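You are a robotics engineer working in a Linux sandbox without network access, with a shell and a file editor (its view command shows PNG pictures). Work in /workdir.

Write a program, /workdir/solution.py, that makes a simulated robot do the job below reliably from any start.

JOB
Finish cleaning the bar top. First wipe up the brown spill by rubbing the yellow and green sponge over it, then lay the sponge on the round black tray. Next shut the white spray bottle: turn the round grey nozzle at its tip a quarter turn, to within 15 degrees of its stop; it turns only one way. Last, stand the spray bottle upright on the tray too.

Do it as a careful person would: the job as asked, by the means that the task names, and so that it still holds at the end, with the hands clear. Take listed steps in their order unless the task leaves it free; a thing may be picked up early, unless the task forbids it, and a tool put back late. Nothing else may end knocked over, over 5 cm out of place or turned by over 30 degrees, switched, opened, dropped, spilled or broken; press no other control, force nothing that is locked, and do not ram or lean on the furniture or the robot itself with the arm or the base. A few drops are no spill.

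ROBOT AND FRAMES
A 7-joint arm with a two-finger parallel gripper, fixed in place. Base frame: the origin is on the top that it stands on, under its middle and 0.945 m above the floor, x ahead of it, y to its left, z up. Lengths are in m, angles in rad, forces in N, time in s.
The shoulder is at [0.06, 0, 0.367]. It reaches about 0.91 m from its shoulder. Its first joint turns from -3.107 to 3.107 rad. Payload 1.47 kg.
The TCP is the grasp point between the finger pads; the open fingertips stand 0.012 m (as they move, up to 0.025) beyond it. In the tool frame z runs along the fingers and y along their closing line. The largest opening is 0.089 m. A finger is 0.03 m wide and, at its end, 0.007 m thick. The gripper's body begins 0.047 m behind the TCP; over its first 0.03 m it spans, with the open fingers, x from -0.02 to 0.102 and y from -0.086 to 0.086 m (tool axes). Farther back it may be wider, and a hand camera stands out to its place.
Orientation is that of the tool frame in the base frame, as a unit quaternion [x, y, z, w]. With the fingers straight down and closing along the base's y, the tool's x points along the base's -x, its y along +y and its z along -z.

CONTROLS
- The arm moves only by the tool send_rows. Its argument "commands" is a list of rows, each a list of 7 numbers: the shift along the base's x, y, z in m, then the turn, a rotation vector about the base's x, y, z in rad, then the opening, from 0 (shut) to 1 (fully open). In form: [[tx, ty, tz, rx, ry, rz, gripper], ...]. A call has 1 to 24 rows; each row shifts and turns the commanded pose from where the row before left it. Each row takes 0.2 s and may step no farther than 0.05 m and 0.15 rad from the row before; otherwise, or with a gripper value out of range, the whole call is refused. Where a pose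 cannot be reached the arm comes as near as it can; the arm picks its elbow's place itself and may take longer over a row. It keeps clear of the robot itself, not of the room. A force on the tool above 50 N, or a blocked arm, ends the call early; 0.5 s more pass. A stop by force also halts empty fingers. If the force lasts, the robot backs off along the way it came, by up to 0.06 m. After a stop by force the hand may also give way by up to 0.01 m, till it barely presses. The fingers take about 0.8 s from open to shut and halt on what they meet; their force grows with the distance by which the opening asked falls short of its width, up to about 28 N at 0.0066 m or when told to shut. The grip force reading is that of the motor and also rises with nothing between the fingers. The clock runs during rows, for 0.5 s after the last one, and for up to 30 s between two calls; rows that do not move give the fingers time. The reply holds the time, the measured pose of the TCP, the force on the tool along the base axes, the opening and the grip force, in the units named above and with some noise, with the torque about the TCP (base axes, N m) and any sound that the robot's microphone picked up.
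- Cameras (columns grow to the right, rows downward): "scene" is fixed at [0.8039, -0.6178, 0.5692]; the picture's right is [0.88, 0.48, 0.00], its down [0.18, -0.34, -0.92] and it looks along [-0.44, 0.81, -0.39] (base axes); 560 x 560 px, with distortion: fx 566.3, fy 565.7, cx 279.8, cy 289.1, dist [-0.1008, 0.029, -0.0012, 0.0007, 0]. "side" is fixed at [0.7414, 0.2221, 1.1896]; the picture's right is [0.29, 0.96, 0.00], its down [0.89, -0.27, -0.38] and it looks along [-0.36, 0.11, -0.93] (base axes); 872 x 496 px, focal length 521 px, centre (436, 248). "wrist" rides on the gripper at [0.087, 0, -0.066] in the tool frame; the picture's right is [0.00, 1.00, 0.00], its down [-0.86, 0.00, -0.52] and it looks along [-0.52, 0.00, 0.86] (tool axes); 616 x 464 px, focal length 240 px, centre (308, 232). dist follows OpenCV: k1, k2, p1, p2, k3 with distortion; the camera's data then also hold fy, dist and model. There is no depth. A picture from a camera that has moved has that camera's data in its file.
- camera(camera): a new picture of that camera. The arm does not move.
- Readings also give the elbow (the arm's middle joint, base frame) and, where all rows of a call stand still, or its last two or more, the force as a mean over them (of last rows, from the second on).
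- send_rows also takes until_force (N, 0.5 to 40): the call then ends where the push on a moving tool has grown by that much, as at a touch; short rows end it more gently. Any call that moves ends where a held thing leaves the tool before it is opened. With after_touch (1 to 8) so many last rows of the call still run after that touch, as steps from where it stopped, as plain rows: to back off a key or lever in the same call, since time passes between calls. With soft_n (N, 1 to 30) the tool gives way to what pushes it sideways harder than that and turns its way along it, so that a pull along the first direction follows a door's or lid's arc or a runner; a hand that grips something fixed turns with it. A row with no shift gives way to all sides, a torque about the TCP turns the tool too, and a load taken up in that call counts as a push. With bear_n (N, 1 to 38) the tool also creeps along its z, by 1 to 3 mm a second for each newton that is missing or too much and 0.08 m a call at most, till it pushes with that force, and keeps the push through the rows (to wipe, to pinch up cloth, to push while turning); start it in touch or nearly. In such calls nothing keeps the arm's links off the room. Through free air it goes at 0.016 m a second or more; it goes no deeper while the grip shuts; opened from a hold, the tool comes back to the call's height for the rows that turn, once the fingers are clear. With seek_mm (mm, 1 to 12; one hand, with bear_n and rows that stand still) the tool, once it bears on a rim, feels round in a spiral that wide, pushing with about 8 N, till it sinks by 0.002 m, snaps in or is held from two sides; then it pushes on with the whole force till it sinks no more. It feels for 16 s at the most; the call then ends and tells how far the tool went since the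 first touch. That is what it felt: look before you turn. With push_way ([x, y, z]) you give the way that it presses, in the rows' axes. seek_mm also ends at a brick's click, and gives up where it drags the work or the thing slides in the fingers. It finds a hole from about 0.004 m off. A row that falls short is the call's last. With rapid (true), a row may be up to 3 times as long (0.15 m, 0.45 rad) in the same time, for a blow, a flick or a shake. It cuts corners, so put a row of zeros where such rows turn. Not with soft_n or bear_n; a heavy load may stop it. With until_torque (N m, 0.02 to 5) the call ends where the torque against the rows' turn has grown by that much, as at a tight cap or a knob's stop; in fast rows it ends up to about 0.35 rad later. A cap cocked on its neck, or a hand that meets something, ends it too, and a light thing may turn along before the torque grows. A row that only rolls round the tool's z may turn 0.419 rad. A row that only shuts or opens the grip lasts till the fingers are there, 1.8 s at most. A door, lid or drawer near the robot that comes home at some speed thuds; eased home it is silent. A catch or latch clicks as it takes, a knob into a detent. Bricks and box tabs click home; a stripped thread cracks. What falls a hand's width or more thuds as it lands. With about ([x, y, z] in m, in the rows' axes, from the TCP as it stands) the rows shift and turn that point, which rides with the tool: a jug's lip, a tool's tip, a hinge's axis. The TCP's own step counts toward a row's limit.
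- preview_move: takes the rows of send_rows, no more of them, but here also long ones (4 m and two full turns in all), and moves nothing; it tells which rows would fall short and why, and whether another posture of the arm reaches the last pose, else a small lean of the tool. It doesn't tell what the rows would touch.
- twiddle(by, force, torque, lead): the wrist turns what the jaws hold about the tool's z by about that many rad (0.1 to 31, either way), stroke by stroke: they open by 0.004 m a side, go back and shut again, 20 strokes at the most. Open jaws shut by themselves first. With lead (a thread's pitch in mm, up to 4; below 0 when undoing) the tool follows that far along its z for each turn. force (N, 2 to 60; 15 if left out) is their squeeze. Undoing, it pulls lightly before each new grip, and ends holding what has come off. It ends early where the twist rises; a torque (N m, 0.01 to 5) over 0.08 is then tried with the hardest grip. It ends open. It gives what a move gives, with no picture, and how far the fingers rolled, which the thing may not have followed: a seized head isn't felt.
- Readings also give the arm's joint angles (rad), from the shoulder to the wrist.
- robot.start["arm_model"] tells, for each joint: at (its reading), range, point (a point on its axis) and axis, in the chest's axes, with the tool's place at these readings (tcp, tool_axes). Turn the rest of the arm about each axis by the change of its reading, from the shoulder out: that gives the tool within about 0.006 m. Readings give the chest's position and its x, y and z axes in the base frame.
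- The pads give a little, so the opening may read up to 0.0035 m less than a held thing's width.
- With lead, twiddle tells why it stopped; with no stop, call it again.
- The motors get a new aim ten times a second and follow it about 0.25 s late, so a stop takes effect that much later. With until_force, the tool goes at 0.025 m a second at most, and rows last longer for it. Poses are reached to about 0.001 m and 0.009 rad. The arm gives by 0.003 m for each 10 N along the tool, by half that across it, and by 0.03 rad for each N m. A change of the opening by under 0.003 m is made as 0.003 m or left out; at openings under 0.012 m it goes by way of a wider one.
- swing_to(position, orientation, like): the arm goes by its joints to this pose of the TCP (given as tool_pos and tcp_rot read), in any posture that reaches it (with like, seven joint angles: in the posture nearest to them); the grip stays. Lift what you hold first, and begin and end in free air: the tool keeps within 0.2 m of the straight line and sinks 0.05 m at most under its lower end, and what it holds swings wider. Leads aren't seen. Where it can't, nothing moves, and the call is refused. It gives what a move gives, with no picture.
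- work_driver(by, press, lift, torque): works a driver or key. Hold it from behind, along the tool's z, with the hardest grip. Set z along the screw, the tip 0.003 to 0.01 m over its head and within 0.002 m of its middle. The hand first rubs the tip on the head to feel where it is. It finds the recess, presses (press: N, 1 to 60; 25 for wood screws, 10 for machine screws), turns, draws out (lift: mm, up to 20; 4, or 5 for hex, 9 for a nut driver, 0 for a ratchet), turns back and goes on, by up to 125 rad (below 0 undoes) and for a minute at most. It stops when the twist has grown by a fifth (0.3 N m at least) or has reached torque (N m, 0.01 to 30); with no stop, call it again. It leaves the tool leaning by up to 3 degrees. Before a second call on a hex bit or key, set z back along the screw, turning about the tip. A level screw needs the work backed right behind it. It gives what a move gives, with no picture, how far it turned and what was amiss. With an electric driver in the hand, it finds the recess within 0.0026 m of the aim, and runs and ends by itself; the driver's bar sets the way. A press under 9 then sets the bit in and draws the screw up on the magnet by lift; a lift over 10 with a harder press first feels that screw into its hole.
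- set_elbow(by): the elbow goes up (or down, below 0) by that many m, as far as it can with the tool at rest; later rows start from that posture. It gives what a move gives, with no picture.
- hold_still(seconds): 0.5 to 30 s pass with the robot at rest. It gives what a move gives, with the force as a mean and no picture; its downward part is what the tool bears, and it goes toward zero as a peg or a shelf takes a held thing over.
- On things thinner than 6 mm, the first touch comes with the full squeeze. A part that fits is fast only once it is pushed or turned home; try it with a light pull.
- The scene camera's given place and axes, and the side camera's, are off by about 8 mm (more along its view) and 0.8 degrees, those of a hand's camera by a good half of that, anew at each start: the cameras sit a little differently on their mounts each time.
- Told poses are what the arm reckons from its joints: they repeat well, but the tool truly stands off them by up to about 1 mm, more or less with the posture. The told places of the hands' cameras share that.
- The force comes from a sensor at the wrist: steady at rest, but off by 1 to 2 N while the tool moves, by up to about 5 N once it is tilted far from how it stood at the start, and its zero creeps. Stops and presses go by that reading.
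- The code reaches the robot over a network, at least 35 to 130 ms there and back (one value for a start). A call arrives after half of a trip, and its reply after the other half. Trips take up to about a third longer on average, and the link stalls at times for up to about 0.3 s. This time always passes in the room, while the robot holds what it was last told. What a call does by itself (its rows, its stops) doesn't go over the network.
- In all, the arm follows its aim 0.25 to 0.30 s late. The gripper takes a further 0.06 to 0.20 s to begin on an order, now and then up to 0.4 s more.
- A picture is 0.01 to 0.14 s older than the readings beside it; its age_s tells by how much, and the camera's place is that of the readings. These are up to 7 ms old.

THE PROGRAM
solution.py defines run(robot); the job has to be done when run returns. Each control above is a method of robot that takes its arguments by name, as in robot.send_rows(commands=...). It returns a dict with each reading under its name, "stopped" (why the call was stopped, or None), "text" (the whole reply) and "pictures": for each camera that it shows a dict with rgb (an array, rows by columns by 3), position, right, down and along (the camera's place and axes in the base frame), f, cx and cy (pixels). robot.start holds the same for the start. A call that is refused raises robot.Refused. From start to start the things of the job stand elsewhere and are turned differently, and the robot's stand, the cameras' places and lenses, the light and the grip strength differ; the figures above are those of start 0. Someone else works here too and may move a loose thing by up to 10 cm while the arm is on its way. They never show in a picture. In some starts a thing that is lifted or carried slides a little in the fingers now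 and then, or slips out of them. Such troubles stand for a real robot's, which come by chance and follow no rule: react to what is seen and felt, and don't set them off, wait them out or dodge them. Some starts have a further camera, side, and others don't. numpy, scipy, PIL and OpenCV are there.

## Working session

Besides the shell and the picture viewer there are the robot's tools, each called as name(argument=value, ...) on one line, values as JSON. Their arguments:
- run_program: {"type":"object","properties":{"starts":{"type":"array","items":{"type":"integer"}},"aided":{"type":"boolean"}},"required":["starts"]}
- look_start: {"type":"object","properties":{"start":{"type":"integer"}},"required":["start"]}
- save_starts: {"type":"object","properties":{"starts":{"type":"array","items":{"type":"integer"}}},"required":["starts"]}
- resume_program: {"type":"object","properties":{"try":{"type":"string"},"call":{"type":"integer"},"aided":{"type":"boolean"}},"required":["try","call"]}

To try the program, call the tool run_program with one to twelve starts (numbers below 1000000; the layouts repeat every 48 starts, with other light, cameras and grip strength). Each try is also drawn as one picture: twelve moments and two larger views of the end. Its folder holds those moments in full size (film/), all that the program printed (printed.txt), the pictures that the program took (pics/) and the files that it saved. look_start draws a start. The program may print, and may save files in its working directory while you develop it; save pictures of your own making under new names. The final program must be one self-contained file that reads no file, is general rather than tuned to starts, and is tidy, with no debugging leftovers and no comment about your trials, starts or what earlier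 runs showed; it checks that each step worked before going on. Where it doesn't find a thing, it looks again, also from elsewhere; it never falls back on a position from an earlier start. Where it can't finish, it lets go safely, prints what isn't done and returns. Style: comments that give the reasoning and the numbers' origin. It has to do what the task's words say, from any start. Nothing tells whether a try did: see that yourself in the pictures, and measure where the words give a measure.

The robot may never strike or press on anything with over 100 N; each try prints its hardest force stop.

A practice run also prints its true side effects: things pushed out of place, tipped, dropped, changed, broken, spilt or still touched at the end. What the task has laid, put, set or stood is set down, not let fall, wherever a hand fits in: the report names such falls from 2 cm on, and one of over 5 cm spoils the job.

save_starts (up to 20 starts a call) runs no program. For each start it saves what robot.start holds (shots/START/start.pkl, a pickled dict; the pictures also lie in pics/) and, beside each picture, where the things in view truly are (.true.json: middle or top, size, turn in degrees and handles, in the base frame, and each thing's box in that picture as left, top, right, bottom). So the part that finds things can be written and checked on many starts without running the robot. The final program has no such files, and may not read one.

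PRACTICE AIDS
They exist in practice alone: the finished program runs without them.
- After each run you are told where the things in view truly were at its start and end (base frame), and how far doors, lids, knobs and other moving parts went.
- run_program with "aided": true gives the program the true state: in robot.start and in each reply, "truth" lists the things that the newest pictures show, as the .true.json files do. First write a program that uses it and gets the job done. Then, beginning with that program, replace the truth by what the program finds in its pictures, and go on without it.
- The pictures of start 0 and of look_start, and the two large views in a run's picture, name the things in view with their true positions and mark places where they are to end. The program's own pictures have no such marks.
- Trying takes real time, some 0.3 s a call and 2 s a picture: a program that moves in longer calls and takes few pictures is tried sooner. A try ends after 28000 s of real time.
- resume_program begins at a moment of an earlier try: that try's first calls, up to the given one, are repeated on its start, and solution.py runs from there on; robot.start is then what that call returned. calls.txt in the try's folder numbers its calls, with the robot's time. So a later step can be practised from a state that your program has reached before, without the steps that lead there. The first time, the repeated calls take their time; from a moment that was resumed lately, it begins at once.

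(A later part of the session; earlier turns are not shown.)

```bash
cd /workdir/dev; cat p00*.py p10*.py
```

```text
"""Wipe up the spill, lay the sponge on the tray, shut the spray bottle's nozzle
and stand the bottle on the tray.

Everything is found with the hand camera, which is first calibrated on its own
pictures. All else on the bar is mapped as an obstacle, and each grip is chosen
together with the arm's whole path that follows from it.
"""
from contextlib import suppress
from functools import cached_property, partial
from itertools import combinations, cycle, product
from typing import NamedTuple

import cv2
import numpy as np
from scipy import ndimage, optimize
from scipy.spatial import ConvexHull
from scipy.spatial.transform import Rotation

# ---------------------------------------------------------------- geometry

EX, EY, EZ = np.eye(3)
LEVEL = EX + EY                  # a factor that drops the height


def unit(v):
    v = np.asarray(v, float)
    return v / np.linalg.norm(v, axis=-1, keepdims=True)


def heading(angle):
    """Level unit vector at this angle from the base's x."""
    angle = np.asarray(angle, float)
    return np.stack([np.cos(angle), np.sin(angle), 0 * angle], -1)


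def turn(axis, angle):
    """Rotation matrices about one axis, for one angle or an array of them."""
    x, y, z = unit(axis)
    k = np.array([[0, -z, y], [z, 0, -x], [-y, x, 0]])
    angle = np.asarray(angle, float)[..., None, None]
    return np.eye(3) + np.sin(angle) * k + (1 - np.cos(angle)) * (k @ k)


def tool_frame(along, closing):
    """Tool orientation from the fingers' direction and their closing line."""
    z = unit(along)
    y = unit(closing - z * (z @ closing))
    return np.column_stack([np.cross(y, z), y, z])


def apply(rot, v):
    return (rot @ np.asarray(v)[..., None])[..., 0]


def transposed(rot):
    return np.swapaxes(rot, -1, -2)


def wrap(angle, period=2 * np.pi):
    return (angle + period / 2) % period - period / 2


# ---------------------------------------------------------------- the arm

# robot.start["arm_model"] turned back to all readings zero: the arm then points
# straight up and its joints turn about z, y, z, y, z, y, z.
UPPER_ARM = np.array([0.0525, 0, 0.293])     # shoulder to elbow
FOREARM = np.array([-0.0775, 0, 0.3425])     # elbow to wrist
WRIST_TO_TCP = np.array([-0.076, 0, 0.2467])
TOOL_AT_ZERO = np.diag([-1.0, -1.0, 1.0])
STRETCHED = 0.40                             # joint 4 with the elbow straight

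# Balls (x, y, z, radius) round each link's outline as the fixed cameras see it,
# from the shoulder (links 2, 3), the elbow (4) or the wrist (5, 6).
LINK_BALLS = {
    2: [(0, .075, 0, .058), (0, .075, .06, .056), (0, .075, .115, .056), (0, 0, .115, .052)],
    3: [(0, 0, .17, .052), (0, 0, .225, .052), (.02, .015, .27, .056), (.0525, .025, .293, .056)],
    4: [(0, -.075, 0, .056), (0, -.025, 0, .054), (-.04, -.075, .042, .054),
        (-.0775, -.07, .085, .052), (-.0775, -.015, .09, .054), (-.0775, 0, .14, .05)],
    5: [(0, 0, -.16, .05), (0, -.025, -.115, .048), (0, -.05, -.075, .046),
        (0, -.058, -.04, .044), (0, -.052, 0, .048)],
    6: [(0, .02, 0, .052), (-.04, .012, 0, .052), (-.076, 0, 0, .05), (-.076, 0, .045, .047),
        (-.076, 0, .09, .044)],
}
# The gripper's body and its camera, in the tool frame.
BODY_BALLS = [(0, .018, -.115, .04), (0, -.018, -.115, .04), (0, .025, -.078, .03),
              (0, -.025, -.078, .03), (.05, 0, -.105, .022),
              (.087, .008, -.076, .024), (.087, -.008, -.076, .024)]
MAX_GAP = 0.089
FINGER_WIDTH = 0.03


def fingertip(gap):
    """How far the tips stand beyond the TCP: each finger rides on a 0.055 m
    link, which gives the stated 0.012 m when open and 0.025 m near shut."""
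    return np.sqrt(0.055 ** 2 - (0.0355 - (MAX_GAP - gap) / 2) ** 2) - 0.030


def hand_balls(gap):
    """Balls round the hand, in the tool frame, at this opening."""
    tip = fingertip(gap)
    balls = list(BODY_BALLS)
    for side in (-1, 1):
        balls += [(x, side * (gap / 2 + .004), tip - back, .007)
                  for x in (-.009, .009) for back in (.006, .02, .034)]
        balls += [(0, side * (gap / 2 + .014), tip - .048, .018),
                  (0, side * (gap / 2 + .024), tip - .066, .02),
                  (0, side * (gap / 4 + .04), -.08, .02)]
    return np.array(balls)


class Arm:
    """Kinematics, for whole arrays of postures at once."""

    def __init__(self, start):
        self.shoulder = np.array(start["chest position"]) + start["arm_model"]["point"][1]
        self.low, self.high = np.array(start["arm_model"]["range"]).T

    def links(self, q):
        """Each link's orientation, a point on each joint's axis, and the TCP."""
        rots = [turn(EZ, q[..., 0])]
        for i in range(1, 7):
            rots.append(rots[-1] @ turn(EY if i % 2 else EZ, q[..., i]))
        shoulder = self.shoulder + 0 * q[..., :3]
        elbow = shoulder + rots[2] @ UPPER_ARM
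        wrist = elbow + rots[3] @ FOREARM
        tcp = wrist + rots[5] @ WRIST_TO_TCP
        return rots, [shoulder, shoulder, shoulder, elbow, wrist, wrist, tcp]

    def pose(self, q):
        rots, points = self.links(np.asarray(q, float))
        return points[6], rots[6] @ TOOL_AT_ZERO

    def balls(self, q, hand):
        """Centres and radii of all balls: the links' first, then those of `hand`."""
        rots, points = self.links(q)
        parts = [(rots[k - 1], points[k - 1], np.array(b)) for k, b in LINK_BALLS.items()]
        parts.append((rots[6] @ TOOL_AT_ZERO, points[6], hand))
        centres = [p[..., None, :] + b[:, :3] @ transposed(r) for r, p, b in parts]
        return np.concatenate(centres, -2), np.concatenate([b[:, 3] for _, _, b in parts])

    def slack(self, q):
        """Angle left to the nearest joint limit or to the straight elbow."""
        return np.minimum(np.minimum(q - self.low, self.high - q).min(-1), q[..., 3] - STRETCHED)

    def postures(self, pos, rot, count=48):
        """Postures for each of the poses, and the index of the pose of each.
        Joint 7 is sampled. It fixes the wrist, whose distance fixes joint 4;
        the elbow then swings round till axes 5 and 6 are square."""
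        pos, rot = np.reshape(pos, (-1, 3)), np.reshape(rot, (-1, 3, 3))
        index = np.repeat(np.arange(len(pos)), count)
        q7 = np.tile(np.linspace(self.low[6], self.high[6], count + 2)[1:-1], len(pos))
        r6 = rot[index] @ TOOL_AT_ZERO @ turn(EZ, -q7)
        reach = pos[index] - r6 @ WRIST_TO_TCP - self.shoulder
        a, b = np.linalg.norm(UPPER_ARM), np.linalg.norm(FOREARM)
        cosine = ((reach ** 2).sum(1) - a * a - b * b) / (2 * a * b)
        index, q7, r6, reach, cosine = (v[abs(cosine) < 1] for v in (index, q7, r6, reach, cosine))
        q4 = STRETCHED + np.arccos(cosine)
        bend = turn(EY, q4)
        own = unit(UPPER_ARM + bend @ FOREARM)
        own_up = np.cross(own, EY)
        line, axis5, axis6 = unit(reach), bend[:, :, 2], r6[:, :, 1]
        lean = (axis6 * line).sum(1)
        across = unit(axis6 - lean[:, None] * line)
        swing = -(axis5 * own).sum(1) * lean / ((axis5 * own_up).sum(1) * np.sqrt(1 - lean ** 2))
        found = []
        for side in (-1, 1):
            rest = side * np.sqrt(np.maximum(0, 1 - swing ** 2))
            up = swing[:, None] * across + rest[:, None] * np.cross(line, across)
            r3 = (np.stack([line, np.cross(up, line), up], -1)
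                  @ np.stack([own, EY + 0 * own, own_up], -2))
            m = transposed(r3 @ bend) @ r6
            q5, q6 = np.arctan2(-m[:, 0, 1], m[:, 1, 1]), np.arctan2(-m[:, 2, 0], m[:, 2, 2])
            for s in (-1, 1):
                found.append(np.column_stack([
                    np.arctan2(s * r3[:, 1, 2], s * r3[:, 0, 2]),
                    s * np.arccos(np.clip(r3[:, 2, 2], -1, 1)),
                    np.arctan2(s * r3[:, 2, 1], -s * r3[:, 2, 0]), q4, q5, q6, q7]))
        q, index = np.concatenate(found), np.tile(index, 4)
        good = np.tile(abs(swing) < 1, 4) & (self.slack(q) > 0)
        return q[good], index[good]

    def step(self, q, pos, rot, rounds=3):
        """Go on to a nearby pose with the least joint motion, as rows do.
        Gives the new postures and how far each falls short."""
        for last in [False] * rounds + [True]:
            rots, points = self.links(q)
            m = rot @ transposed(rots[6] @ TOOL_AT_ZERO)
            spin = np.stack([m[..., 2, 1] - m[..., 1, 2], m[..., 0, 2] - m[..., 2, 0],
                             m[..., 1, 0] - m[..., 0, 1]], -1) / 2
            miss = np.concatenate([pos - points[6], 0.3 * spin], -1)
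            if last:
                return q, np.linalg.norm(miss, axis=-1)
            axes = np.stack([r[..., 1 if i % 2 else 2] for i, r in enumerate(rots)], -2)
            levers = points[6][..., None, :] - np.stack(points, -2)
            jac = np.concatenate([np.cross(axes, levers), 0.3 * axes], -1)
            gram = transposed(jac) @ jac + 2e-5 * np.eye(6)
            q = q + np.clip((jac @ np.linalg.solve(gram, miss[..., None]))[..., 0], -0.4, 0.4)
```

```bash
cd /workdir/dev; cat p20*.py p30*.py
```

```text
# ---------------------------------------------------------------- the things

# Sizes of the job's things, measured from rectified close views.
SPONGE = np.array([0.09, 0.06, 0.032])
SCOURER = 0.007                  # thickness of its green layer
# How it is turned from lying flat, green side up, in each way that it can rest.
SPONGE_RESTS = {"flat": np.eye(3), "flipped": turn(EX, np.pi), "side": turn(EX, np.pi / 2),
                "end": turn(EY, np.pi / 2) @ turn(EX, np.pi / 2)}
TRAY_RADIUS, TRAY_RIM, TRAY_FLOOR = 0.175, 0.024, 0.004
TRAY_FLAT = 0.15                 # radius of the level part
# The bottle's frame: origin on the bar under the neck, x from nozzle to tail.
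NOZZLE_Z, NOZZLE_RADIUS = 0.2585, 0.012
NOZZLE_TIP, NOZZLE_ROOT = -0.0565, -0.0425
NECK_Z, NECK_WIDTH, COLLAR_Z = 0.193, 0.031, 0.218
BOTTLE_BOXES = np.array([        # body, shoulder, neck, head, trigger and tail
    [(-.054, -.029, 0), (.054, .029, .115)], [(-.036, -.024, 0), (.036, .024, .15)],
    [(-.02, -.018, 0), (.02, .018, .228)], [(-.058, -.012, .236), (.04, .012, .271)],
    [(-.047, -.007, .2), (.04, .007, .24)]])
BOTTLE_BALLS = np.array([(x, 0, z, .031) for x in (-.024, .024) for z in (.031, .07, .11)]
                        + [(-.038, 0, .25, .022), (.02, 0, .25, .022)])
# The robot's own stand: the plate it is bolted to, and the camera pole on it.
PLATE = np.array([(-0.135, -0.135, 0.0), (0.15, 0.22, 0.102)])
POLE, POLE_RADIUS, COLUMN_RADIUS = np.array([-0.1, 0.17]), 0.04, 0.06
TALLEST = 0.36                   # nothing on the bar is taller than a spirit bottle


class Thing(NamedTuple):
    """Something that rests on the bar or the tray."""
    place: np.ndarray            # middle of its underside
    yaw: float = 0.0
    rest: str = "flat"           # for the sponge: which face it lies on

    def to_base(self, points):
        return self.place + np.asarray(points) @ turn(EZ, self.yaw).T

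    def to_own(self, points):
        return (points - self.place) @ turn(EZ, self.yaw)


def sponge_size(rest):
    return abs(SPONGE_RESTS[rest]) @ SPONGE


def level_distance(a, b):
    return np.linalg.norm((np.asarray(a) - b)[..., :2], axis=-1)


def box_distance(points, low, high):
    out = np.maximum(low - points, points - high)
    return np.linalg.norm(np.maximum(out, 0), axis=-1) + np.minimum(out.max(-1), 0)


# ---------------------------------------------------------------- planning

N_LINK = sum(len(balls) for balls in LINK_BALLS.values())
N_UPPER = len(LINK_BALLS[2]) + len(LINK_BALLS[3])
N_BODY = N_LINK + len(BODY_BALLS)
# The hand's place is known to a millimetre or two, the elbow's only to about
# 0.02 m, so the hand's clearance counts for that much more.
HAND_BONUS = 0.02
ROOMY = 0.055                    # more clearance than this earns nothing
TIGHT = 0.022                    # less than this rules a plan out
MIN_SLACK = 0.16                 # nearer a limit, rows start to shift the elbow


class Trouble(Exception):
    """A step did not work; it may be tried again after a new look."""


class Stage(NamedTuple):
    """The state of the hand at one pose of a plan."""
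    gap: float
    held: np.ndarray = np.zeros((0, 4))   # balls round a held thing, tool frame
    touch: str = ""                       # "bar" or "bottle": what fingers may touch
    carrying_bottle: bool = False


class Plan(NamedTuple):
    index: int                   # which of the candidate paths
    posture: np.ndarray          # at its first pose
    clearance: float


class Room:
    """What the arm must keep clear of, and plans that do so."""

    GRID_LOW, GRID_STEP = np.array([-0.3, -1.05, 0.0]), 0.01
    GRID_SHAPE = (146, 211, 46)

    def __init__(self, arm):
        self.arm = arm
        self.clutter = None      # grid of distances, once the bar has been surveyed
        self.bottle = self.sponge = self.tray = None
        self.shunned = np.zeros((0, 7))     # postures that the arm could not get into
        self.random = np.random.default_rng(0)

    def clutter_distance(self, points):
        if self.clutter is None:
            return np.hypot(np.maximum(points[..., 2] - TALLEST, 0),
                            np.maximum(0.25 - level_distance(points, self.arm.shoulder), 0))
        cells = np.moveaxis((points - self.GRID_LOW) / self.GRID_STEP, -1, 0)
        above = np.maximum(cells[2] - self.GRID_SHAPE[2] + 1, 0) * self.GRID_STEP
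        return ndimage.map_coordinates(self.clutter, cells, order=1, mode="nearest") + above

    def fixed_distance(self, points):
        """Distance to everything but the bar top, the bottle and the arm."""
        d = np.minimum(self.clutter_distance(points), box_distance(points, *PLATE))
        d = np.minimum(d, np.linalg.norm(points[..., :2] - POLE, axis=-1) - POLE_RADIUS)
        if self.tray is not None:
            off_rim = abs(level_distance(points, self.tray.place) - TRAY_RADIUS + 0.008) - 0.008
            d = np.minimum(d, np.hypot(np.maximum(off_rim, 0),
                                       np.maximum(points[..., 2] - TRAY_RIM, 0)))
        return d

    def bottle_distance(self, points):
        own = self.bottle.to_own(points)
        return np.min([box_distance(own, *box) for box in BOTTLE_BOXES], 0)

    def sponge_distance(self, points):
        size = sponge_size(self.sponge.rest)
        return box_distance(self.sponge.to_own(points), size * [-0.5, -0.5, 0], size * [0.5, 0.5, 1])

    def clearance(self, q, stage):
        """The least clearance of arm, hand and load, for each posture."""
        centre, radius = self.arm.balls(q, np.vstack([hand_balls(stage.gap), stage.held]))
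        d = self.fixed_distance(centre)
        upto = N_BODY if stage.touch == "bar" or stage.carrying_bottle else None
        d[..., :upto] = np.minimum(d[..., :upto], centre[..., :upto, 2])
        if self.bottle is not None and not stage.carrying_bottle:
            upto = N_BODY if stage.touch == "bottle" else None
            d[..., :upto] = np.minimum(d[..., :upto], self.bottle_distance(centre[..., :upto, :]))
        if self.sponge is not None and not stage.touch and not len(stage.held):
            d = np.minimum(d, self.sponge_distance(centre))
        outer = centre[..., N_UPPER:, :]
        column = np.hypot(level_distance(outer, self.arm.shoulder),
                          np.maximum(outer[..., 2] - self.arm.shoulder[2], 0)) - COLUMN_RADIUS
        d[..., N_UPPER:] = np.minimum(d[..., N_UPPER:], column)
        d[..., N_LINK:] += HAND_BONUS
        # The upper arm against the wrist and all beyond it.
        first = N_LINK - len(LINK_BALLS[6])
        apart = np.linalg.norm(centre[..., first:, None, :] - centre[..., None, :N_UPPER, :], axis=-1)
        d[..., first:] = np.minimum(d[..., first:], (apart - radius[:N_UPPER]).min(-1))
        return (d - radius).min(-1)

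    def plan(self, paths, stages, now, costs=0.0, start=None):
        """The best of several tool paths (lists of poses, one per stage) and
        the posture to begin it in, or None. Each is followed from many
        postures, or from `start` alone. Clearance counts most, then room in the
        joints, then nearness to the posture `now`; `costs` are in metres."""
        pos = np.array([[p for p, _ in path] for path in paths])
        rot = np.array([[r for _, r in path] for path in paths])
        costs = costs + np.zeros(len(paths))
        least_slack, least_clear = (MIN_SLACK, TIGHT) if start is None else (MIN_SLACK / 2, TIGHT / 2)
        best, most = None, -np.inf
        for some in np.array_split(np.argsort(costs), len(paths) // 20 + 1):    # to keep the arrays small
            if start is None:
                first, index = self.arm.postures(pos[some, 0], rot[some, 0])
                index = some[index]
            else:
                first, index = np.tile(start, (len(some), 1)), some
            q, slack, clear = first, self.arm.slack(first), np.full(len(first), ROOMY)
            for k, stage in enumerate(stages):
                q, miss = self.arm.step(q, pos[index, k], rot[index, k])
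                slack = np.minimum(slack, np.where(miss < 0.001, self.arm.slack(q), 0))
                clear = np.minimum(clear, self.clearance(q, stage))
                shunned = (abs(first[:, None] - self.shunned).max(-1) < 0.6).sum(1)
                merit = (clear + 0.04 * np.minimum(slack, 0.45) - costs[index]
                         - 0.003 * np.linalg.norm(first - now, axis=1) - 0.05 * shunned)
                # Merit can only fall along a path, so what is behind already is dropped.
                kept = (slack > least_slack) & (clear > least_clear) & (merit > most)
                first, index, q, slack, clear, merit = (v[kept] for v in (first, index, q, slack, clear, merit))
                if not len(q):
                    break
            else:
                k = merit.argmax()
                best, most = Plan(index[k], first[k], clear[k]), merit[k]
        return best

    def route(self, start, goal, stage):
        """Postures between which the joints can move linearly in free air
        (two random trees, grown till they meet, then pulled straight)."""
        ends = np.array([start, goal])
        at_ends = self.clearance(ends, stage) - 0.004
        end_slack = min(0.08, self.arm.slack(ends).min() - 0.01)

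        def last_free(a, b):
            """The share of the way from a to b that is free."""
            share = np.linspace(0, 1, int(abs(a - b).max() / 0.04) + 2)
            q = a + share[:, None] * (b - a)
            # Ask for 0.045 m, and for less only next to an end that has less.
            from_ends = np.linalg.norm(q[:, None] - ends, axis=-1)
            need = np.minimum(0.045, (at_ends + 0.025 * from_ends).min(1))
            bad = (self.clearance(q, stage) < need) | (self.arm.slack(q) < end_slack)
            return share[max(bad.argmax() - 2, 0)] if bad.any() else 1.0

        trees = [[[start]], [[goal]]]            # each node is its way from the root
        way = [start, goal] if last_free(start, goal) == 1 else None
        for k in range(1500):
            if way:
                break
            aim = (start + self.random.random() * (goal - start)
                   + self.random.normal(size=7) * min(0.3 + k / 60, 1.5))
            aim = np.clip(aim, self.arm.low + 0.1, self.arm.high - 0.1)
            reached = []
            for tree in (trees[k % 2], trees[1 - k % 2]):
                node = min(tree, key=lambda n: np.abs(n[-1] - aim).sum())
                share = last_free(node[-1], aim)
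                if share == 0:
                    break
                aim = node[-1] + share * (aim - node[-1])
                tree.append(node + [aim])
                reached.append(tree[-1])
            if len(reached) == 2 and share == 1:
                way = reached[k % 2] + reached[1 - k % 2][-2::-1]
        if not way:
            raise Trouble("no free way for the arm")
        for _ in range(60):
            if len(way) == 2:
                break
            i, j = sorted(self.random.choice(len(way) - 1, 2, replace=False))
            a, b = (way[n] + self.random.choice([0, 0.5, 1]) * (way[n + 1] - way[n]) for n in (i, j))
            if last_free(a, b) == 1:
                way = way[:i + 1] + [a, b] + way[j + 1:]
                way = [q for n, q in enumerate(way) if n == 0 or abs(q - way[n - 1]).max() > 1e-9]
        kept = [0]
        while kept[-1] < len(way) - 1:
            kept.append(next(j for j in range(len(way) - 1, kept[-1], -1)
                             if j == kept[-1] + 1 or last_free(way[kept[-1]], way[j]) == 1))
        return [way[j] for j in kept[1:]]


# ---------------------------------------------------------------- pictures

BODY_EDGE = np.array([0.022, 0, -0.047])     # the gripper's body fills the picture below this
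FAR = 3.0
COLUMN_BALLS = [(z * EZ, COLUMN_RADIUS) for z in np.arange(0.12, 0.41, 0.04)]


def ramp(values, zero, one):
    return np.clip((values - zero) / (one - zero), 0, 1)


def box_corners(low, high):
    return np.array(list(product(*zip(low, high))), float)


def tamed(misses, scale):
    """Residuals whose squares grow only logarithmically, so that outliers count little."""
    return np.sign(misses) * scale * np.sqrt(np.log1p((misses / scale) ** 2))


class Mount:
    """How the hand camera really sits: a shift and a turn, in its own axes, from
    its told pose. They are a few millimetres and half a degree, too much for the
    0.014 m long nozzle, so they are measured from the survey's pictures."""

    SPREAD = np.array([0.005] * 3 + [0.008] * 3)

    def __init__(self):
        self.error = np.zeros(6)
        self.bar_colour = np.full(3, 215.0)

    @staticmethod
    def correct(origin, axes, error):
        return origin + axes @ error[:3], axes @ Rotation.from_rotvec(error[3:]).as_matrix()

    def calibrate(self, views):
        """Make the rays to matching spots of any two pictures meet. Most spots
        are wood grain, whose rays must also meet on the bar top, at z = 0."""
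        pairs = []
        self.balance(views)
        for i, j in combinations(range(len(views)), 2):
            (rays_i, looks_i), (rays_j, looks_j) = views[i].spots, views[j].spots
            if min(len(rays_i), len(rays_j)) > 1:
                pairs += [(i, j, *rays_i[m.queryIdx], *rays_j[m.trainIdx])
                          for m, second in cv2.BFMatcher().knnMatch(looks_i, looks_j, k=2)
                          if m.distance < 0.75 * second.distance]
        if len(pairs) < 100:
            return False
        pairs = np.array(pairs)
        i, j = pairs[:, :2].astype(int).T
        told = [np.array([view.told[k] for view in views]) for k in (0, 1)]

        def misses(error):
            """By how many pixels each pair's rays miss each other, and the bar top."""
            origin, axes = self.correct(*told, error)
            a, b, base = apply(axes[i], pairs[:, 2:5]), apply(axes[j], pairs[:, 5:]), origin[j] - origin[i]
            normal = np.cross(a, b)
            sine = np.linalg.norm(normal, axis=1) + 1e-9
            far_a, far_b = ((np.cross(base, v) * normal).sum(1) / sine ** 2 for v in (b, a))
            far = np.hypot(far_a, far_b) + 0.1
            height = (origin[i, 2] + far_a * a[:, 2] + origin[j, 2] + far_b * b[:, 2]) / 2
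            return views[0].f / far * np.array([(base * normal).sum(1) / sine, height * sine])

        def fit(gate, more):
            """One robust fit, to the pairs that miss by less than `gate` pixels."""
            good = abs(misses(self.error)) < gate
            good[1] &= good[0]
            self.error = optimize.least_squares(
                lambda e: np.concatenate([tamed(misses(e)[good], gate / 5),
                                          0.3 * e / self.SPREAD, more(e)]),
                self.error, x_scale=self.SPREAD).x
            return good[0].sum()

        self.error = np.zeros(6)
        for gate in (8, 3, 1.2):
            agreeing = fit(gate, lambda e: [])
        # From afar a shift looks much like a turn; the near fingertips tell them apart.
        fingers = self.finger_misses(views)
        off = fingers(self.error)
        if abs(off).max() < 15 and abs(off[0] - off[2]) < 3:
            agreeing = fit(1.5, lambda e: 5 * fingers(e))
        return agreeing > 100 and (abs(self.error) < 5 * self.SPREAD).all()

    def balance(self, views):
        """The pale bar top, which is the brightest fifth of what is not burnt
        out, is the yardstick for all colours, whatever the light."""
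        pixels = np.concatenate([view.rgb[view.open][::7] for view in views]).astype(float)
        pixels = pixels[pixels.max(1) < 252]
        self.bar_colour = np.median(pixels[pixels.sum(1) > np.percentile(pixels.sum(1), 80)], 0)

    def finger_misses(self, views):
        """A function of the error: by how many pixels the model's fingertips miss
        the top and the inner corner of their outlines. In the brightest of all
        pictures, pixel by pixel, only the black fingers stay dark."""
        fine = 4
        bright = np.max([view.rgb for view in views], 0).mean(-1, dtype=np.float32)
        bright = cv2.resize(cv2.GaussianBlur(bright, (0, 0), 0.7), None, fx=fine, fy=fine)
        half, tip = views[0].gap / 2, fingertip(views[0].gap)
        marks, seen = [], []
        for side in (-1, 1):
            marks += [(0.0133, side * (half + 0.004), tip), (-0.0133, side * (half + 0.001), tip)]
            pos, rot = views[0].tool
            u, v = np.round(fine * views[0].project(pos + rot @ [0, side * half, tip - 0.008])).astype(int)
            window = bright[v - 55 * fine:v + 40 * fine, u - 45 * fine:u + 45 * fine]
            dark, light = window[55 * fine, 45 * fine], np.median(window[:10 * fine])
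            blobs, _ = ndimage.label(window <= dark + 0.3 * (light - dark))
            finger = blobs == blobs[55 * fine, 45 * fine]
            top = (finger.sum(1) > 6 * fine).argmax()
            inner = np.nonzero(finger.sum(0) > 2 * fine)[0][::side][:1].sum()
            seen += [(v + top + 0.5) / fine - 55.5, (u + inner + 0.5) / fine - 45.5]
        seen = (np.array(seen) - views[0].centre[[1, 0, 1, 0]]) / views[0].f
        told = np.mean([(view.tool[0] + np.array(marks) @ view.tool[1].T - view.told[0]) @ view.told[1]
                        for view in views], 0)

        def misses(error):
            origin, axes = self.correct(np.zeros(3), np.eye(3), error)
            own = (told - origin) @ axes
            return views[0].f * (own[range(4), [1, 0, 1, 0]] / own[:, 2] - seen)

        return misses


class View:
    """One picture from the hand camera."""

    def __init__(self, picture, mount, tool, gap, robot_balls):
        self.rgb, self.mount = picture["rgb"], mount
        self.tool, self.gap, self.robot_balls = tool, gap, robot_balls
        self.f, self.centre = picture["f"], np.array([picture["cx"], picture["cy"]]) - 0.5
        axes = np.column_stack([picture[name] for name in ("right", "down", "along")])
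        self.told = np.array(picture["position"], float), Rotation.from_matrix(axes).as_matrix()
        self.shape = self.rgb.shape[:2]

    @property
    def pose(self):
        return self.mount.correct(*self.told, self.mount.error)

    def own_rays(self, pixels):
        flat = (np.asarray(pixels, float) - self.centre) / self.f
        return unit(np.concatenate([flat, np.ones_like(flat[..., :1])], -1))

    def project(self, points):
        origin, axes = self.pose
        own = (points - origin) @ axes
        return self.centre + self.f * own[..., :2] / np.maximum(own[..., 2:], 1e-3)

    def onto(self, pixels, height):
        """Where the pixels' rays meet a level plane."""
        origin, axes = self.pose
        rays = self.own_rays(pixels) @ axes.T
        return origin + rays * (height - origin[2]) / np.minimum(rays[..., 2:], -1e-3)

    def read(self, image, points, outside=0):
        """The image's values where these points appear."""
        pixels = np.clip(self.project(points), -9, 9999).astype(np.float32)
        table = np.zeros((-(-pixels[..., 0].size // 1000) * 1000, 2), np.float32)
        table[:pixels[..., 0].size] = pixels.reshape(-1, 2)
        values = cv2.remap(np.asarray(image, np.float32), table.reshape(-1, 1000, 2), None,
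                           cv2.INTER_LINEAR, borderValue=(outside,) * 3)
        return values.reshape(-1, *image.shape[2:])[:pixels[..., 0].size].reshape(points.shape[:-1] + image.shape[2:])

    def level_picture(self, image, grid, height):
        """The same for a whole level grid, raised to this height; but much faster."""
        origin, axes = self.pose
        first = grid[0, 0]
        own = np.array([grid[0, 1] - first, grid[1, 0] - first, first + height * EZ - origin]) @ axes
        lens = np.array([[self.f, 0, self.centre[0]], [0, self.f, self.centre[1]], [0, 0, 1]])
        return cv2.warpPerspective(image, lens @ own.T, grid.shape[1::-1],
                                   flags=cv2.INTER_LINEAR | cv2.WARP_INVERSE_MAP)

    @cached_property
    def free_depth(self):
        """How far each pixel sees before it meets the robot; FAR where it does not."""
        rays = self.own_rays(np.stack(np.indices(self.shape)[::-1], -1)).astype(np.float32)
        origin, axes = self.told
        depth = np.full(self.shape, FAR, np.float32)
        depth[int(self.project(self.tool[0] + self.tool[1] @ BODY_EDGE)[1]):] = 0
        for centre, radius in [*zip(*self.robot_balls), *COLUMN_BALLS]:
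            own = (centre - origin) @ axes
            distance = np.linalg.norm(own)
            if distance > 0.03:
                behind = rays @ (own / distance).astype(np.float32) > np.sqrt(1 - ((radius + 0.004) / distance) ** 2)
                depth[behind] = np.minimum(depth[behind], distance - radius)
        for box in (PLATE, ([*POLE - 0.03, 0.1], [*POLE + 0.03, 0.5])):
            outline = box_corners(*box)
            if ((outline - origin) @ axes[:, 2]).min() > 0.02:
                hull = cv2.convexHull(self.project(outline).astype(np.int32))
                behind = cv2.fillConvexPoly(np.zeros(self.shape, np.uint8), hull, 1) > 0
                depth[behind] = np.minimum(depth[behind], box_distance(origin, *box))
        return depth

    @cached_property
    def open(self):
        """The pixels that show no part of the robot."""
        return self.free_depth == FAR

    def shows(self, points):
        """Which points are in the picture, and not behind the robot."""
        return self.read(self.free_depth, points) > np.linalg.norm(points - self.pose[0], axis=-1)

    @cached_property
    def tints(self):
        """Lightness, log(green / red) and log(blue / green), against the bar top."""
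        colour = cv2.GaussianBlur((self.rgb / self.mount.bar_colour).astype(np.float32), (0, 0), 0.6) + 0.02
        red, green, blue = np.moveaxis(colour, -1, 0)
        return green.copy(), np.log(green / red), np.log(blue / green)

    # The colours, each from 0 to 1. In the two tints the bar and all that is white,
    # grey or black lie at (0, 0) to (0.1, 0.1), the scourer near (0.5, -0.25), the
    # foam (-0.05, -0.5), the collar (0.8, 0.07), the spill (-0.17, -0.24), and the
    # floor (-0.2, -0.12) at a lightness of 0.3. The limits lie between these.

    @property
    def green(self):
        _, a, b = self.tints
        return ramp(a, 0.12, 0.3) * ramp(b, -0.04, -0.11)

    @property
    def yellow(self):
        _, a, b = self.tints
        return ramp(a - 0.8 * b, 0.1, 0.22) * ramp(b, -0.12, -0.25) * (1 - self.green)

    @cached_property
    def teal(self):
        light, a, b = self.tints
        return ramp(a, 0.17, 0.35) * ramp(b, -0.1, -0.04) * ramp(light, 0.06, 0.1)

    @property
    def brown(self):
        light, a, b = self.tints
        return (ramp(b, -0.07, -0.15) * ramp(a, -0.04, -0.1) * ramp(a, -0.36, -0.28)
                * ramp(light, 0.4, 0.5) * (1 - self.yellow))

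    @cached_property
    def white(self):
        light, a, b = self.tints
        return ramp(light, 0.35, 0.5) * ramp(np.hypot(a - 0.05, b - 0.05), 0.27, 0.17)

    @property
    def black(self):
        light, a, b = self.tints
        return ramp(light, 0.72, 0.58) * ramp(a + b, -0.14, -0.04) * ramp(a, 0.28, 0.2)

    @property
    def floor(self):
        light, a, b = self.tints
        return (light < 0.6) & (a + b < -0.05) & (a > -0.45) & (b > -0.4)

    @cached_property
    def past_fingers(self):
        """The open pixels, and those round the black fingers that are pale or coloured."""
        by_fingers = (self.free_depth > 0) & (self.free_depth < 0.13)
        return self.open | by_fingers & ((self.tints[0] > 0.65) | (self.green + self.yellow > 0.5))

    @cached_property
    def edge_layers(self):
        light, a, b = self.tints
        return np.dstack([np.log(light), a, b, self.teal])

    @cached_property
    def spots(self):
        """Rays to distinctive spots, and what each looks like."""
        grey = cv2.cvtColor(self.rgb, cv2.COLOR_RGB2GRAY)
        sift = cv2.SIFT_create(1500, contrastThreshold=0.012, enable_precise_upscale=True)
        spots, looks = sift.detectAndCompute(grey, self.open.astype(np.uint8))
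        return self.own_rays(np.reshape([spot.pt for spot in spots], (-1, 2))), looks
```

```bash
cd /workdir/dev; cat p31*.py p32*.py p33*.py
```

```text
# ---------------------------------------------------------------- finding things

def level_grid(height, step, middle=(0.45, 0), half=(0.7, 1.0)):
    """Points on a level plane; by default over all that is in reach."""
    x, y = (m + np.arange(-h, h + step / 2, step) for m, h in zip(middle[:2], half))
    return np.stack(np.broadcast_arrays(x[:, None], y, height), -1)


def votes(views, colour, points):
    """For each point: the sum of this colour over the views, and how many see it."""
    seen = [view.shows(points).astype(np.float32) for view in views]
    return (sum(view.read(getattr(view, colour), points) * s for view, s in zip(views, seen)), sum(seen))


def find_tray(views, near=None):
    """The place where a black disc of the tray's size fits best, with none round it."""
    step = 0.004
    grid = level_grid(TRAY_RIM, step) if near is None else level_grid(TRAY_RIM, step, near.place, (0.36, 0.36))
    black, seen = votes(views, "black", grid)
    radius = level_distance(level_grid(0, step, (0, 0), (0.2, 0.2)), 0)
    inside, round_it = ramp(radius, TRAY_RADIUS + step / 2, TRAY_RADIUS - step / 2), radius < 0.2
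    share = np.minimum(seen, 1) * (2 * black / np.maximum(seen, 1e-6) - 1)
    score = cv2.filter2D(share, -1, (2 * inside - 1) * round_it, borderType=cv2.BORDER_CONSTANT)
    if near is not None:
        # Where too little of the rim shows, the tray is taken to have stayed.
        score -= 1500 * level_distance(grid, near.place)
    place = grid.reshape(-1, 3)[score.argmax()] * [1, 1, 0]
    distance = level_distance(grid, place)
    within, ring = distance < TRAY_RADIUS, abs(distance - TRAY_RADIUS - 0.015) < 0.008
    if (np.minimum(seen, 1)[within].mean() > (0.6 if near is None else 0.15)
            and black[within].sum() > 0.6 * seen[within].sum() and black[ring].sum() <= 0.4 * seen[ring].sum()):
        return Thing(place)
    return None


def find_spill(views):
    """Points all over the spill: the smoothest brown patch with pale bar top round
    it. The cork coaster has its colour and size, but is more speckled than wood."""
    step = 0.003
    grid = level_grid(0, step)
    brown, seen = votes(views, "brown", grid)
    patches, _ = ndimage.label(ndimage.binary_opening(brown > np.maximum(0.4 * seen, 1.3), iterations=2))
    grains = [abs(cv2.GaussianBlur(view.tints[0], (0, 0), 0.7) / cv2.GaussianBlur(view.tints[0], (0, 0), 2) - 1)
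              for view in views]
    best, least = None, 1.5
    for k in 1 + np.nonzero(np.bincount(patches.ravel())[1:] * step ** 2 > 0.0025)[0]:
        patch = ndimage.binary_fill_holes(patches == k)
        inner = grid[ndimage.binary_erosion(patch, iterations=4)]
        ring = grid[abs(ndimage.distance_transform_edt(~patch) * step - 0.025) < 0.008]
        speckle = []
        for view, grain in zip(views, grains):
            pale = ring[view.read((view.tints[0] > 0.8) & view.open, ring) > 0.99]
            if len(inner) and view.read(view.brown * view.open, inner).mean() > 0.85 and len(pale) > len(ring) / 2:
                speckle.append(np.median(view.read(grain, inner)) / np.median(view.read(grain, pale) + 0.001))
        if len(speckle) > 1 and np.median(speckle) < least:
            best, least = grid[patch], np.median(speckle)
    return best


def spill_remains(views, spill):
    """The points round the former spill that are brown in any view (a lamp's
    glare can hide them in another), and the share of it that the views show."""
    step = 0.002
    grid = level_grid(0, step, spill.mean(0), np.ptp(spill, axis=0) / 2 + 0.03)
    brown, seen = np.zeros(grid.shape[:2], bool), np.zeros(len(spill), bool)
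    for view in views:
        clear = view.open & ~ndimage.binary_dilation(view.green + view.yellow > 0.5, iterations=4)
        brown |= view.read(view.brown * clear, grid) > 0.5
        seen |= view.read(clear, spill) > 0.5
    return grid[ndimage.binary_opening(brown, np.ones((2, 2)))], seen.mean()


def sponge_skin(step=0.003):
    """Points on the sponge about its middle, their normals times area, and which are green."""
    points, normals = [], []
    for axis, side in product(range(3), (-1, 1)):
        counts = np.where(np.arange(3) == axis, 1, np.round(SPONGE / step)).astype(int)
        face = ((np.indices(counts).reshape(3, -1).T + 0.5) / counts - 0.5) * SPONGE
        face[:, axis] = side * SPONGE[axis] / 2
        points.append(face)
        normals.append(0 * face + side * np.eye(3)[axis] * SPONGE.prod() / SPONGE[axis] / len(face))
    points = np.concatenate(points)
    return points, np.concatenate(normals), points[:, 2] > SPONGE[2] / 2 - SCOURER


def find_sponge(views, tray=None, rests=tuple(SPONGE_RESTS)):
    """The pose in which the sponge's model covers the most green and yellow
    pixels and the fewest others."""
    skin, normals, is_green = sponge_skin()
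    # Red: what a green point earns; green: what a yellow one earns; blue: seen at all.
    gains = [(np.dstack([v.green, v.yellow]) @ np.float32([[2, 1.2, 0], [1.2, 2, 0]]) + np.float32([-1, -1, 1]))
             * v.past_fingers[..., None] for v in views]

    def thing(x, rest):
        on_tray = tray is not None and level_distance(x[:2], tray.place[:2]) < TRAY_FLAT
        return Thing(np.array([x[0], x[1], TRAY_FLOOR * on_tray]), x[2], rest)

    def cover(x, rest, used):
        """Pixels matched less pixels missed, pixels seen, and pixels in all."""
        own = SPONGE_RESTS[rest].T
        points = thing(x, rest).to_base(skin @ own + sponge_size(rest)[2] / 2 * EZ)
        facing, sums = normals @ own @ turn(EZ, x[2]).T, np.zeros(3)
        for k in used:
            rays = views[k].pose[0] - points
            area = np.maximum((rays * facing).sum(1), 0) * views[k].f ** 2 / (rays ** 2).sum(1) ** 1.5
            gain = views[k].read(gains[k], points)
            sums += area @ np.where(is_green, gain[:, 0], gain[:, 1]), area @ gain[:, 2], area.sum()
        return sums

    guesses = []
    for view in views:
        blobs, count = ndimage.label(ndimage.binary_opening((view.green + view.yellow > 0.5) & view.past_fingers))
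        for k in 1 + np.nonzero(np.bincount(blobs.ravel())[1:] > 100)[0]:
            place = view.onto(np.argwhere(blobs == k).mean(0)[::-1], 0.025)
            size = (blobs == k).sum() * (np.linalg.norm(place - view.pose[0]) / view.f) ** 2
            if (0.0012 < size < 0.04 and level_distance(place, 0) < 1.2
                    and all(level_distance(place, other) > 0.025 for other in guesses)):
                guesses.append(place)
    trials = []
    for place, rest in product(guesses, rests):
        used = [k for k, view in enumerate(views) if view.read(np.ones(view.shape), place[None])[0]]
        turns = np.arange(0, 2 * np.pi if rest in ("side", "end") else np.pi, np.pi / 8)
        score, yaw = max((cover(np.array([*place[:2], yaw]), rest, used)[0], yaw) for yaw in turns)
        trials.append((score, np.array([*place[:2], yaw]), rest, used))
    best, most = None, 0
    for _, x, rest, used in sorted(trials, key=lambda trial: -trial[0])[:5]:
        x = optimize.minimize(lambda x: -cover(x, rest, used)[0], x, method="Nelder-Mead", options=dict(
            initial_simplex=x + np.vstack([np.zeros(3), np.diag([0.012, 0.012, 0.3])]), xatol=5e-4, fatol=1)).x
        score, seen, whole = cover(x, rest, used)
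        if score > max(most, 0.55 * seen) and seen > 0.3 * whole:
            best, most = thing(x, rest), score
    return best

# ---------------------------------------------------------------- seeing the bottle

def rod(axis, middle, radius, ends):
    """Corners of a cylinder along x or z."""
    ring = radius * heading(np.arange(20) * np.pi / 10)
    ring = ring if axis is EZ else ring[:, [2, 0, 1]]
    return np.concatenate([middle + ring + end * axis for end in ends])


def slab(outline, half_width, bevel):
    """Corners of a flat part with this side outline (x, z) and bevelled edges, given in mm."""
    outline = np.array(outline)
    inner = outline - bevel * np.sign(outline - outline.mean(0))
    return np.array([(x, side * y, z) for side in (-1, 1)
                     for ring, y in ((outline, half_width - bevel), (inner, half_width)) for x, z in ring]) / 1000


WHITE, GREY, TEAL = 1, 2, 3
# The bottle's upper half as convex parts, traced from rectified close views.
BOTTLE_PARTS = [(colour, corners, ConvexHull(corners).equations) for colour, corners in (
    (GREY, rod(EX, NOZZLE_Z * EZ, NOZZLE_RADIUS, (NOZZLE_TIP, NOZZLE_ROOT))),
    (WHITE, slab([(-43, 247.3), (-43, 268.8), (18.5, 267), (30.5, 260), (37, 236), (-10, 237)], 12, 2)),
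    (WHITE, slab([(14, 238), (35, 244), (38.5, 230), (33, 227)], 12, 1)),
    (TEAL, rod(EZ, 0, 0.0102, (0.226, 0.24))),
    (TEAL, rod(EZ, 0, 0.0158, (0.209, 0.226))),
    (TEAL, slab([(-39.7, 246), (-31.5, 244), (-38.5, 222), (-45.5, 222)], 6.5, 1)),
    (TEAL, slab([(-45.5, 222), (-38.5, 222), (-38.5, 201.5), (-42.8, 201.5)], 6.5, 1)),
    (WHITE, rod(EZ, 0, 0.0135, (0.18, 0.209))))]


def bottle_colours(view, bottle, pixels):
    """The colour of the model that each pixel's ray meets first, or 0."""
    origin, axes = view.pose
    start, rays = bottle.to_own(origin), view.own_rays(pixels) @ axes.T @ turn(EZ, bottle.yaw)
    colours, nearest = np.zeros(len(rays), int), np.full(len(rays), np.inf)
    for colour, _, planes in BOTTLE_PARTS:
        rate = rays @ planes[:, :3].T + 1e-12
        far = -(planes[:, :3] @ start + planes[:, 3]) / rate
        enters, leaves = np.where(rate < 0, far, 0).max(1), np.where(rate > 0, far, np.inf).min(1)
        hit = (enters < leaves) & (enters < nearest)
        colours[hit], nearest[hit] = colour, enters[hit]
    return colours


def bottle_edges(view, bottle):
    """Points on the model's outlines that this view should show (bottle's frame),
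    their outward normals in the picture, and the colours inside and outside."""
    points, normals, own = [], [], []
    for colour, corners, _ in BOTTLE_PARTS:
        pixels = view.project(bottle.to_base(corners))
        hull = cv2.convexHull(pixels.astype(np.float32), returnPoints=False)[:, 0]
        hull = np.append(hull, hull[0])
        sides = np.diff(pixels[hull], axis=0)
        length = np.concatenate([[0], np.linalg.norm(sides, axis=1).cumsum()])
        at = np.arange(0.5, length[-1], max(2.5, length[-1] / 100))
        points.append(np.column_stack([np.interp(at, length, c) for c in corners[hull].T]))
        normals.append(unit(sides[np.searchsorted(length, at) - 1, ::-1] * [1, -1]))
        own += [colour] * len(at)
    points, normals = np.concatenate(points), np.concatenate(normals)
    pixels = view.project(bottle.to_base(points))
    inside, outside = (bottle_colours(view, bottle, pixels + side * normals) for side in (-0.5, 0.5))
    shown = (inside == own) & (outside != own) & (points[:, 2] > NECK_Z - 0.003) & view.shows(bottle.to_base(points))
    return points[shown], normals[shown], inside[shown], outside[shown]


def edge_strengths(view, pixels, normals, inside, outside, offsets):
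    """How much like the model's edge the picture looks, from 0 to 1, at these
    offsets along each normal: a change of teal the right way round where the
    model has one, else any step in lightness or tint."""
    line = pixels[:, None] + offsets[:, None] * normals[:, None]
    within, beyond = (cv2.remap(view.edge_layers, (line + side * normals[:, None]).astype(np.float32), None,
                                cv2.INTER_LINEAR, borderMode=cv2.BORDER_REPLICATE) for side in (-1, 1))
    step = within - beyond
    teal = ((inside == TEAL) * 1.0 - (outside == TEAL))[:, None]
    plain = np.linalg.norm(step[..., :3], axis=-1)
    return np.where(teal != 0, np.clip(teal * step[..., 3], 0, 1) ** 0.5 * plain / (plain + 0.15),
                    plain / (plain + 0.1))


def align_bottle(views, bottle, reach, count, ways=(EX, EY)):
    """The pose within `reach` metres along two ways (and as far round, at the nozzle)
    whose outlines lie best on the pictures' edges, and the sum of their strengths."""
    def moved(by):
        return Thing(bottle.place + by[:2] @ ways, bottle.yaw + by[2] / 0.045)

    moves = np.array(list(product(np.linspace(-reach, reach, count), repeat=3)))
    total = np.zeros(len(moves))
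    for view in views:
        points, normals, inside, outside = bottle_edges(view, bottle)
        if len(points):
            pixels = view.project(bottle.to_base(points))
            rates = [((view.project(moved(by).to_base(points)) - pixels) * normals).sum(1) / 1e-4
                     for by in 1e-4 * np.eye(3)]
            shifts = np.round(4 * moves @ rates).astype(int)
            most = abs(shifts).max()
            table = edge_strengths(view, pixels, normals, inside, outside, np.arange(-most, most + 1) / 4)
            # A coarse search must not step over an edge.
            table = ndimage.maximum_filter1d(table, 1 + 2 * int(0.5 * most / count), axis=1)
            total += table[np.arange(len(points)), shifts + most].sum(1)
    best = (total * (1 - 0.02 * np.linalg.norm(moves / reach, axis=1))).argmax()
    return moved(moves[best]), total[best]


def as_seen(view, bottle):
    """The pose shifted across the line of sight, by up to 0.004 m, to suit this one
    view. That takes out what is left of the errors of the camera and the arm."""
    ways = tool_frame(bottle.place + NOZZLE_Z * EZ - view.pose[0], view.pose[1][:, 0]).T[:2]
    for reach in (0.003, 0.001):
        bottle, _ = align_bottle([view], bottle, reach, 9, ways)
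    return bottle


def bottle_match(views, bottle):
    """How well the pictures bear a pose out: the mean strength of its edges, marked
    down where too little of its teal is teal, or of its white is white. A true pose
    scores 0.6 to 0.8, chance edges about 0.3."""
    strengths, shares = [], {TEAL: [], WHITE: []}
    for view in views:
        points, normals, inside, outside = bottle_edges(view, bottle)
        if len(points):
            pixels = view.project(bottle.to_base(points))
            strengths += list(edge_strengths(view, pixels, normals, inside, outside, np.linspace(-1, 1, 5)).max(1))
            broad = bottle_colours(view, bottle, pixels - 3.5 * normals) == inside
            for colour, image in ((TEAL, view.teal), (WHITE, view.white)):
                deeper = (pixels - 1.5 * normals)[broad & (inside == colour)]
                shares[colour] += list(ndimage.map_coordinates(image, deeper.T[::-1], order=1))
    if len(strengths) < 60:
        return 0.0
    return np.mean(strengths) * np.prod([min(1, np.mean(share) / 0.6) for share in shares.values() if len(share) > 8])


def fit_bottle(views, guess):
    """The bottle's exact pose, if it stands within about 0.015 m of the guess."""
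    for reach, count in ((0.012, 13), (0.004, 9), (0.0012, 9)):
        guess, _ = align_bottle(views, guess, reach, count)
    return guess if bottle_match(views, guess) > 0.5 else None


def find_bottle(views, guess=None):
    """Look for teal at the collar's height, where the views agree on it, and try
    the model there in all headings. The label, a can and a dish are teal too."""
    grid = (level_grid(COLLAR_Z + guess.place[2], 0.004, guess.place, (0.2, 0.2)) if guess
            else level_grid(COLLAR_Z, 0.004))
    teal = ndimage.gaussian_filter(votes(views, "teal", grid)[0], 2)
    peaks = np.argwhere((teal == ndimage.maximum_filter(teal, 7)) & (teal > 0.25 * teal.max()) & (teal > 0.1))
    trials = []
    for i, j in sorted(peaks, key=lambda p: -teal[tuple(p)])[:8]:
        round_it = grid[max(i - 4, 0):i + 5, max(j - 4, 0):j + 5]
        used = sorted(views, key=lambda v: -(v.read(v.teal, round_it) * v.shows(round_it)).sum())[:4]
        for yaw in np.arange(20) * np.pi / 10:
            trials.append(align_bottle(used, Thing(grid[i, j] - COLLAR_Z * EZ, yaw), 0.012, 7) + (used,))
    starts = [(start, used) for start, _, used in sorted(trials, key=lambda t: -t[1])[:8]]
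    fits = [(fit_bottle(used, start), used) for start, used in starts + [(guess, views)] if start]
    return max((fit for fit in fits if fit[0]), key=lambda fit: bottle_match(fit[1], fit[0]), default=[None])[0]


def nozzle_scores(views, bottle):
    """How well the views bear out each angle, in degrees from 0 (shut) to 90
    (open). The grey nozzle has two white labels, 28 degrees wide and a quarter
    turn apart: OFF is on top when it is shut, SPRAY when it is open. Each edge
    of theirs that is in sight counts for an angle if it is there, else against."""
    round_it = np.arange(-150, 151)               # from the top towards +y
    normals = heading(np.radians(round_it))[:, [2, 1, 0]]
    along = np.linspace(NOZZLE_TIP + 0.002, NOZZLE_ROOT - 0.003, 12)[:, None, None] * EX
    angles, scores = np.arange(91), np.zeros(91)
    for view in views:
        points = as_seen(view, bottle).to_base(along + NOZZLE_Z * EZ + (NOZZLE_RADIUS + 0.0005) * normals)
        facing = (unit(view.pose[0] - points[6]) * (normals @ turn(EZ, bottle.yaw).T)).sum(1)
        weight = ndimage.minimum_filter1d(ramp(facing, 0.25, 0.6) * view.shows(points[6]), 17)
        light = np.percentile(view.read(view.edge_layers[..., 0], points), 70, axis=0)
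        light = ndimage.uniform_filter1d(light, 9)
        rise = np.roll(light, -7) - np.roll(light, 7)
        for middle, side in product((0, 90), (-1, 1)):
            edge = middle - angles + 14 * side - round_it[0]
            scores += weight[edge] * (np.tanh(-side * rise[edge] / 0.2) - 0.35)
    return scores


# ---------------------------------------------------------------- mapping the rest

def bare_margins(view, tray):
    """For each pixel, how many pixels away the nearest one is that does not show
    bare bar top, spill, tray, floor or robot. Clear glass and polished steel take on
    these colours, but give themselves away by their edges."""
    light, a, b = view.tints
    even = cv2.morphologyEx(light, cv2.MORPH_GRADIENT, np.ones((3, 3))) < 0.12 * (light + 0.3)
    below = view.onto(np.stack(np.indices(view.shape)[::-1], -1), TRAY_RIM)
    pale = (light > 0.55) & (abs(a) < 0.17) & (abs(b) < 0.2) | (view.brown > 0.3)
    black_behind = (level_distance(below, tray.place) < TRAY_RADIUS) | ~view.open
    dark = black_behind & (view.black > 0.5) | view.floor
    return ndimage.distance_transform_edt((pale | dark) & even).astype(np.float32)


def near(mask, distance):
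    """The cells of the map within this distance of a marked one."""
    return ndimage.distance_transform_edt(~mask) * Room.GRID_STEP <= distance


def find_rims(views):
    """Middles and radii of the rims of glasses. Of a clear glass little else shows, but
    its rim is a thin dark line that all views put on the same level circle."""
    step = 0.003
    grid = level_grid(0, step)
    radius = level_distance(level_grid(0, step, (0, 0), (0.06, 0.06)), 0)
    lines = []
    for view in views:
        dark = cv2.morphologyEx(view.edge_layers[..., 0], cv2.MORPH_BLACKHAT, np.ones((5, 5)))
        lines.append(np.dstack([cv2.dilate(ramp(dark, 0.03, 0.12), np.ones((2, 2))) * view.open, view.open]))
    best, size = np.zeros(grid.shape[:2]), np.zeros((*grid.shape[:2], 2))
    for height in np.arange(0.08, 0.3, 0.006):
        total = sum(view.level_picture(line, grid, height) for view, line in zip(views, lines))
        share = total[..., 0] / (total[..., 1] + 1)      # one view alone proves little
        for r in np.arange(0.028, 0.051, step):
            on, beside = ramp(abs(radius - r), step, 0), ramp(abs(abs(radius - r) - 0.008), step, 0)
            score = cv2.filter2D(share, -1, on / on.sum() - beside / beside.sum())
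            size[score > best] = height, r
            best = np.maximum(best, score)
    # A rim scores 0.4 to 0.6, lines that meet by chance up to 0.3.
    peaks = (best == ndimage.maximum_filter(best, 9)) & (best > 0.32)
    return [(place + height * EZ, r) for place, (height, r) in zip(grid[peaks], size[peaks])]


def map_clutter(views, room, spill):
    """A grid of distances to the other things on the bar. A cell is empty if a
    view looks through it at a bare surface. Of the rest, those count that rise
    from a footprint, and those above one that account for what nothing else in
    the pictures does, like the rim of a clear glass."""
    step = Room.GRID_STEP
    cells = Room.GRID_LOW + step * np.stack(np.indices((*Room.GRID_SHAPE[:2], int(TALLEST / step))), -1)
    ground = cells[:, :, 0] + 0.006 * EZ
    margins = [bare_margins(view, room.tray) for view in views]
    floor, seen = votes(views, "floor", ground)
    bare = sum((view.read(margin, ground) > 1.5) & view.shows(ground) for view, margin in zip(views, margins))
    known = ((room.bottle_distance(ground + 0.05 * EZ) < 0.015) | (box_distance(ground, *PLATE) < 0.015)
             | (room.sponge_distance(ground) < 0.025) | (level_distance(ground, room.tray.place) < TRAY_RADIUS + 0.018))
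    known[tuple(np.round((spill - Room.GRID_LOW)[:, :2] / step).astype(int).T)] = True
    footprint = ndimage.gaussian_filter(np.where(known, 0, 1 - bare / np.maximum(seen, 1)), 1) > 0.5

    def emptied(view, margin, points):
        half_cell = 0.7 * step * view.f / np.linalg.norm(points - view.pose[0], axis=-1)
        return (view.read(margin, points) > half_cell) & view.shows(points)

    against = np.repeat(2 * known[..., None], cells.shape[2], -1)
    for view, margin in zip(views, margins):
        left = against <= 1
        against[left] += emptied(view, margin, cells[left])
    solid, layer, footed = np.zeros(against.shape, bool), footprint, near(footprint, 0.03)
    for k in range(1, solid.shape[2]):
        # Things widen upwards by one in three at most.
        layer = solid[..., k] = (layer if k % 3 else near(layer, step)) & footed & (against[..., k] == 0)
    solid[solid] = room.bottle_distance(cells[solid]) > 0.02

    # The bar's own edge looks like a footprint, but has no glass above it.
    inland = ~near(ndimage.binary_opening(floor > 0.7 * seen + 0.1, iterations=3), 0.07)
    loose = (against <= 1) & ~solid & inland[..., None]
    loose[loose] = room.bottle_distance(cells[loose]) > 0.03
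    looks, support = 0, -2 * against[loose]
    for view, margin in zip(views, margins):
        drawn = np.zeros(view.shape, bool)
        pixels = np.round(view.project(cells[solid | known[..., None] & (cells[..., 2] < 0.035)])).astype(int)
        drawn[tuple(pixels[((pixels >= 0) & (pixels < view.shape[::-1])).all(1)].T[::-1])] = True
        unexplained = view.open & (ndimage.distance_transform_edt(~drawn) > 4)
        support += (view.read(unexplained, cells[loose]) > 0.5) & ~emptied(view, margin, cells[loose])
        looks += view.shows(cells[loose])
    loose[loose] = support >= np.where(footed[np.nonzero(loose)[:2]], np.clip(looks - 1, 2, 3), 4)
    groups, _ = ndimage.label(loose, np.ones((3, 3, 3)))
    solid |= loose & (np.bincount(groups.ravel())[groups] >= 8)

    height = (solid * cells[..., 2]).max(-1, keepdims=True)
    for middle, radius in find_rims(views):
        if room.bottle_distance(middle) > 0.02:
            within = level_distance(ground, middle) < radius + 0.005      # the bowl may bulge
            height[within] = np.maximum(height[within], middle[2])
    # Pale tops come out up to 0.02 m too low. What is lower than the sponge is left out.
    filled = (step * np.arange(Room.GRID_SHAPE[2]) <= height + 0.021) & (height > 0.035)
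    return step * ndimage.distance_transform_edt(~filled).astype(np.float32)
```

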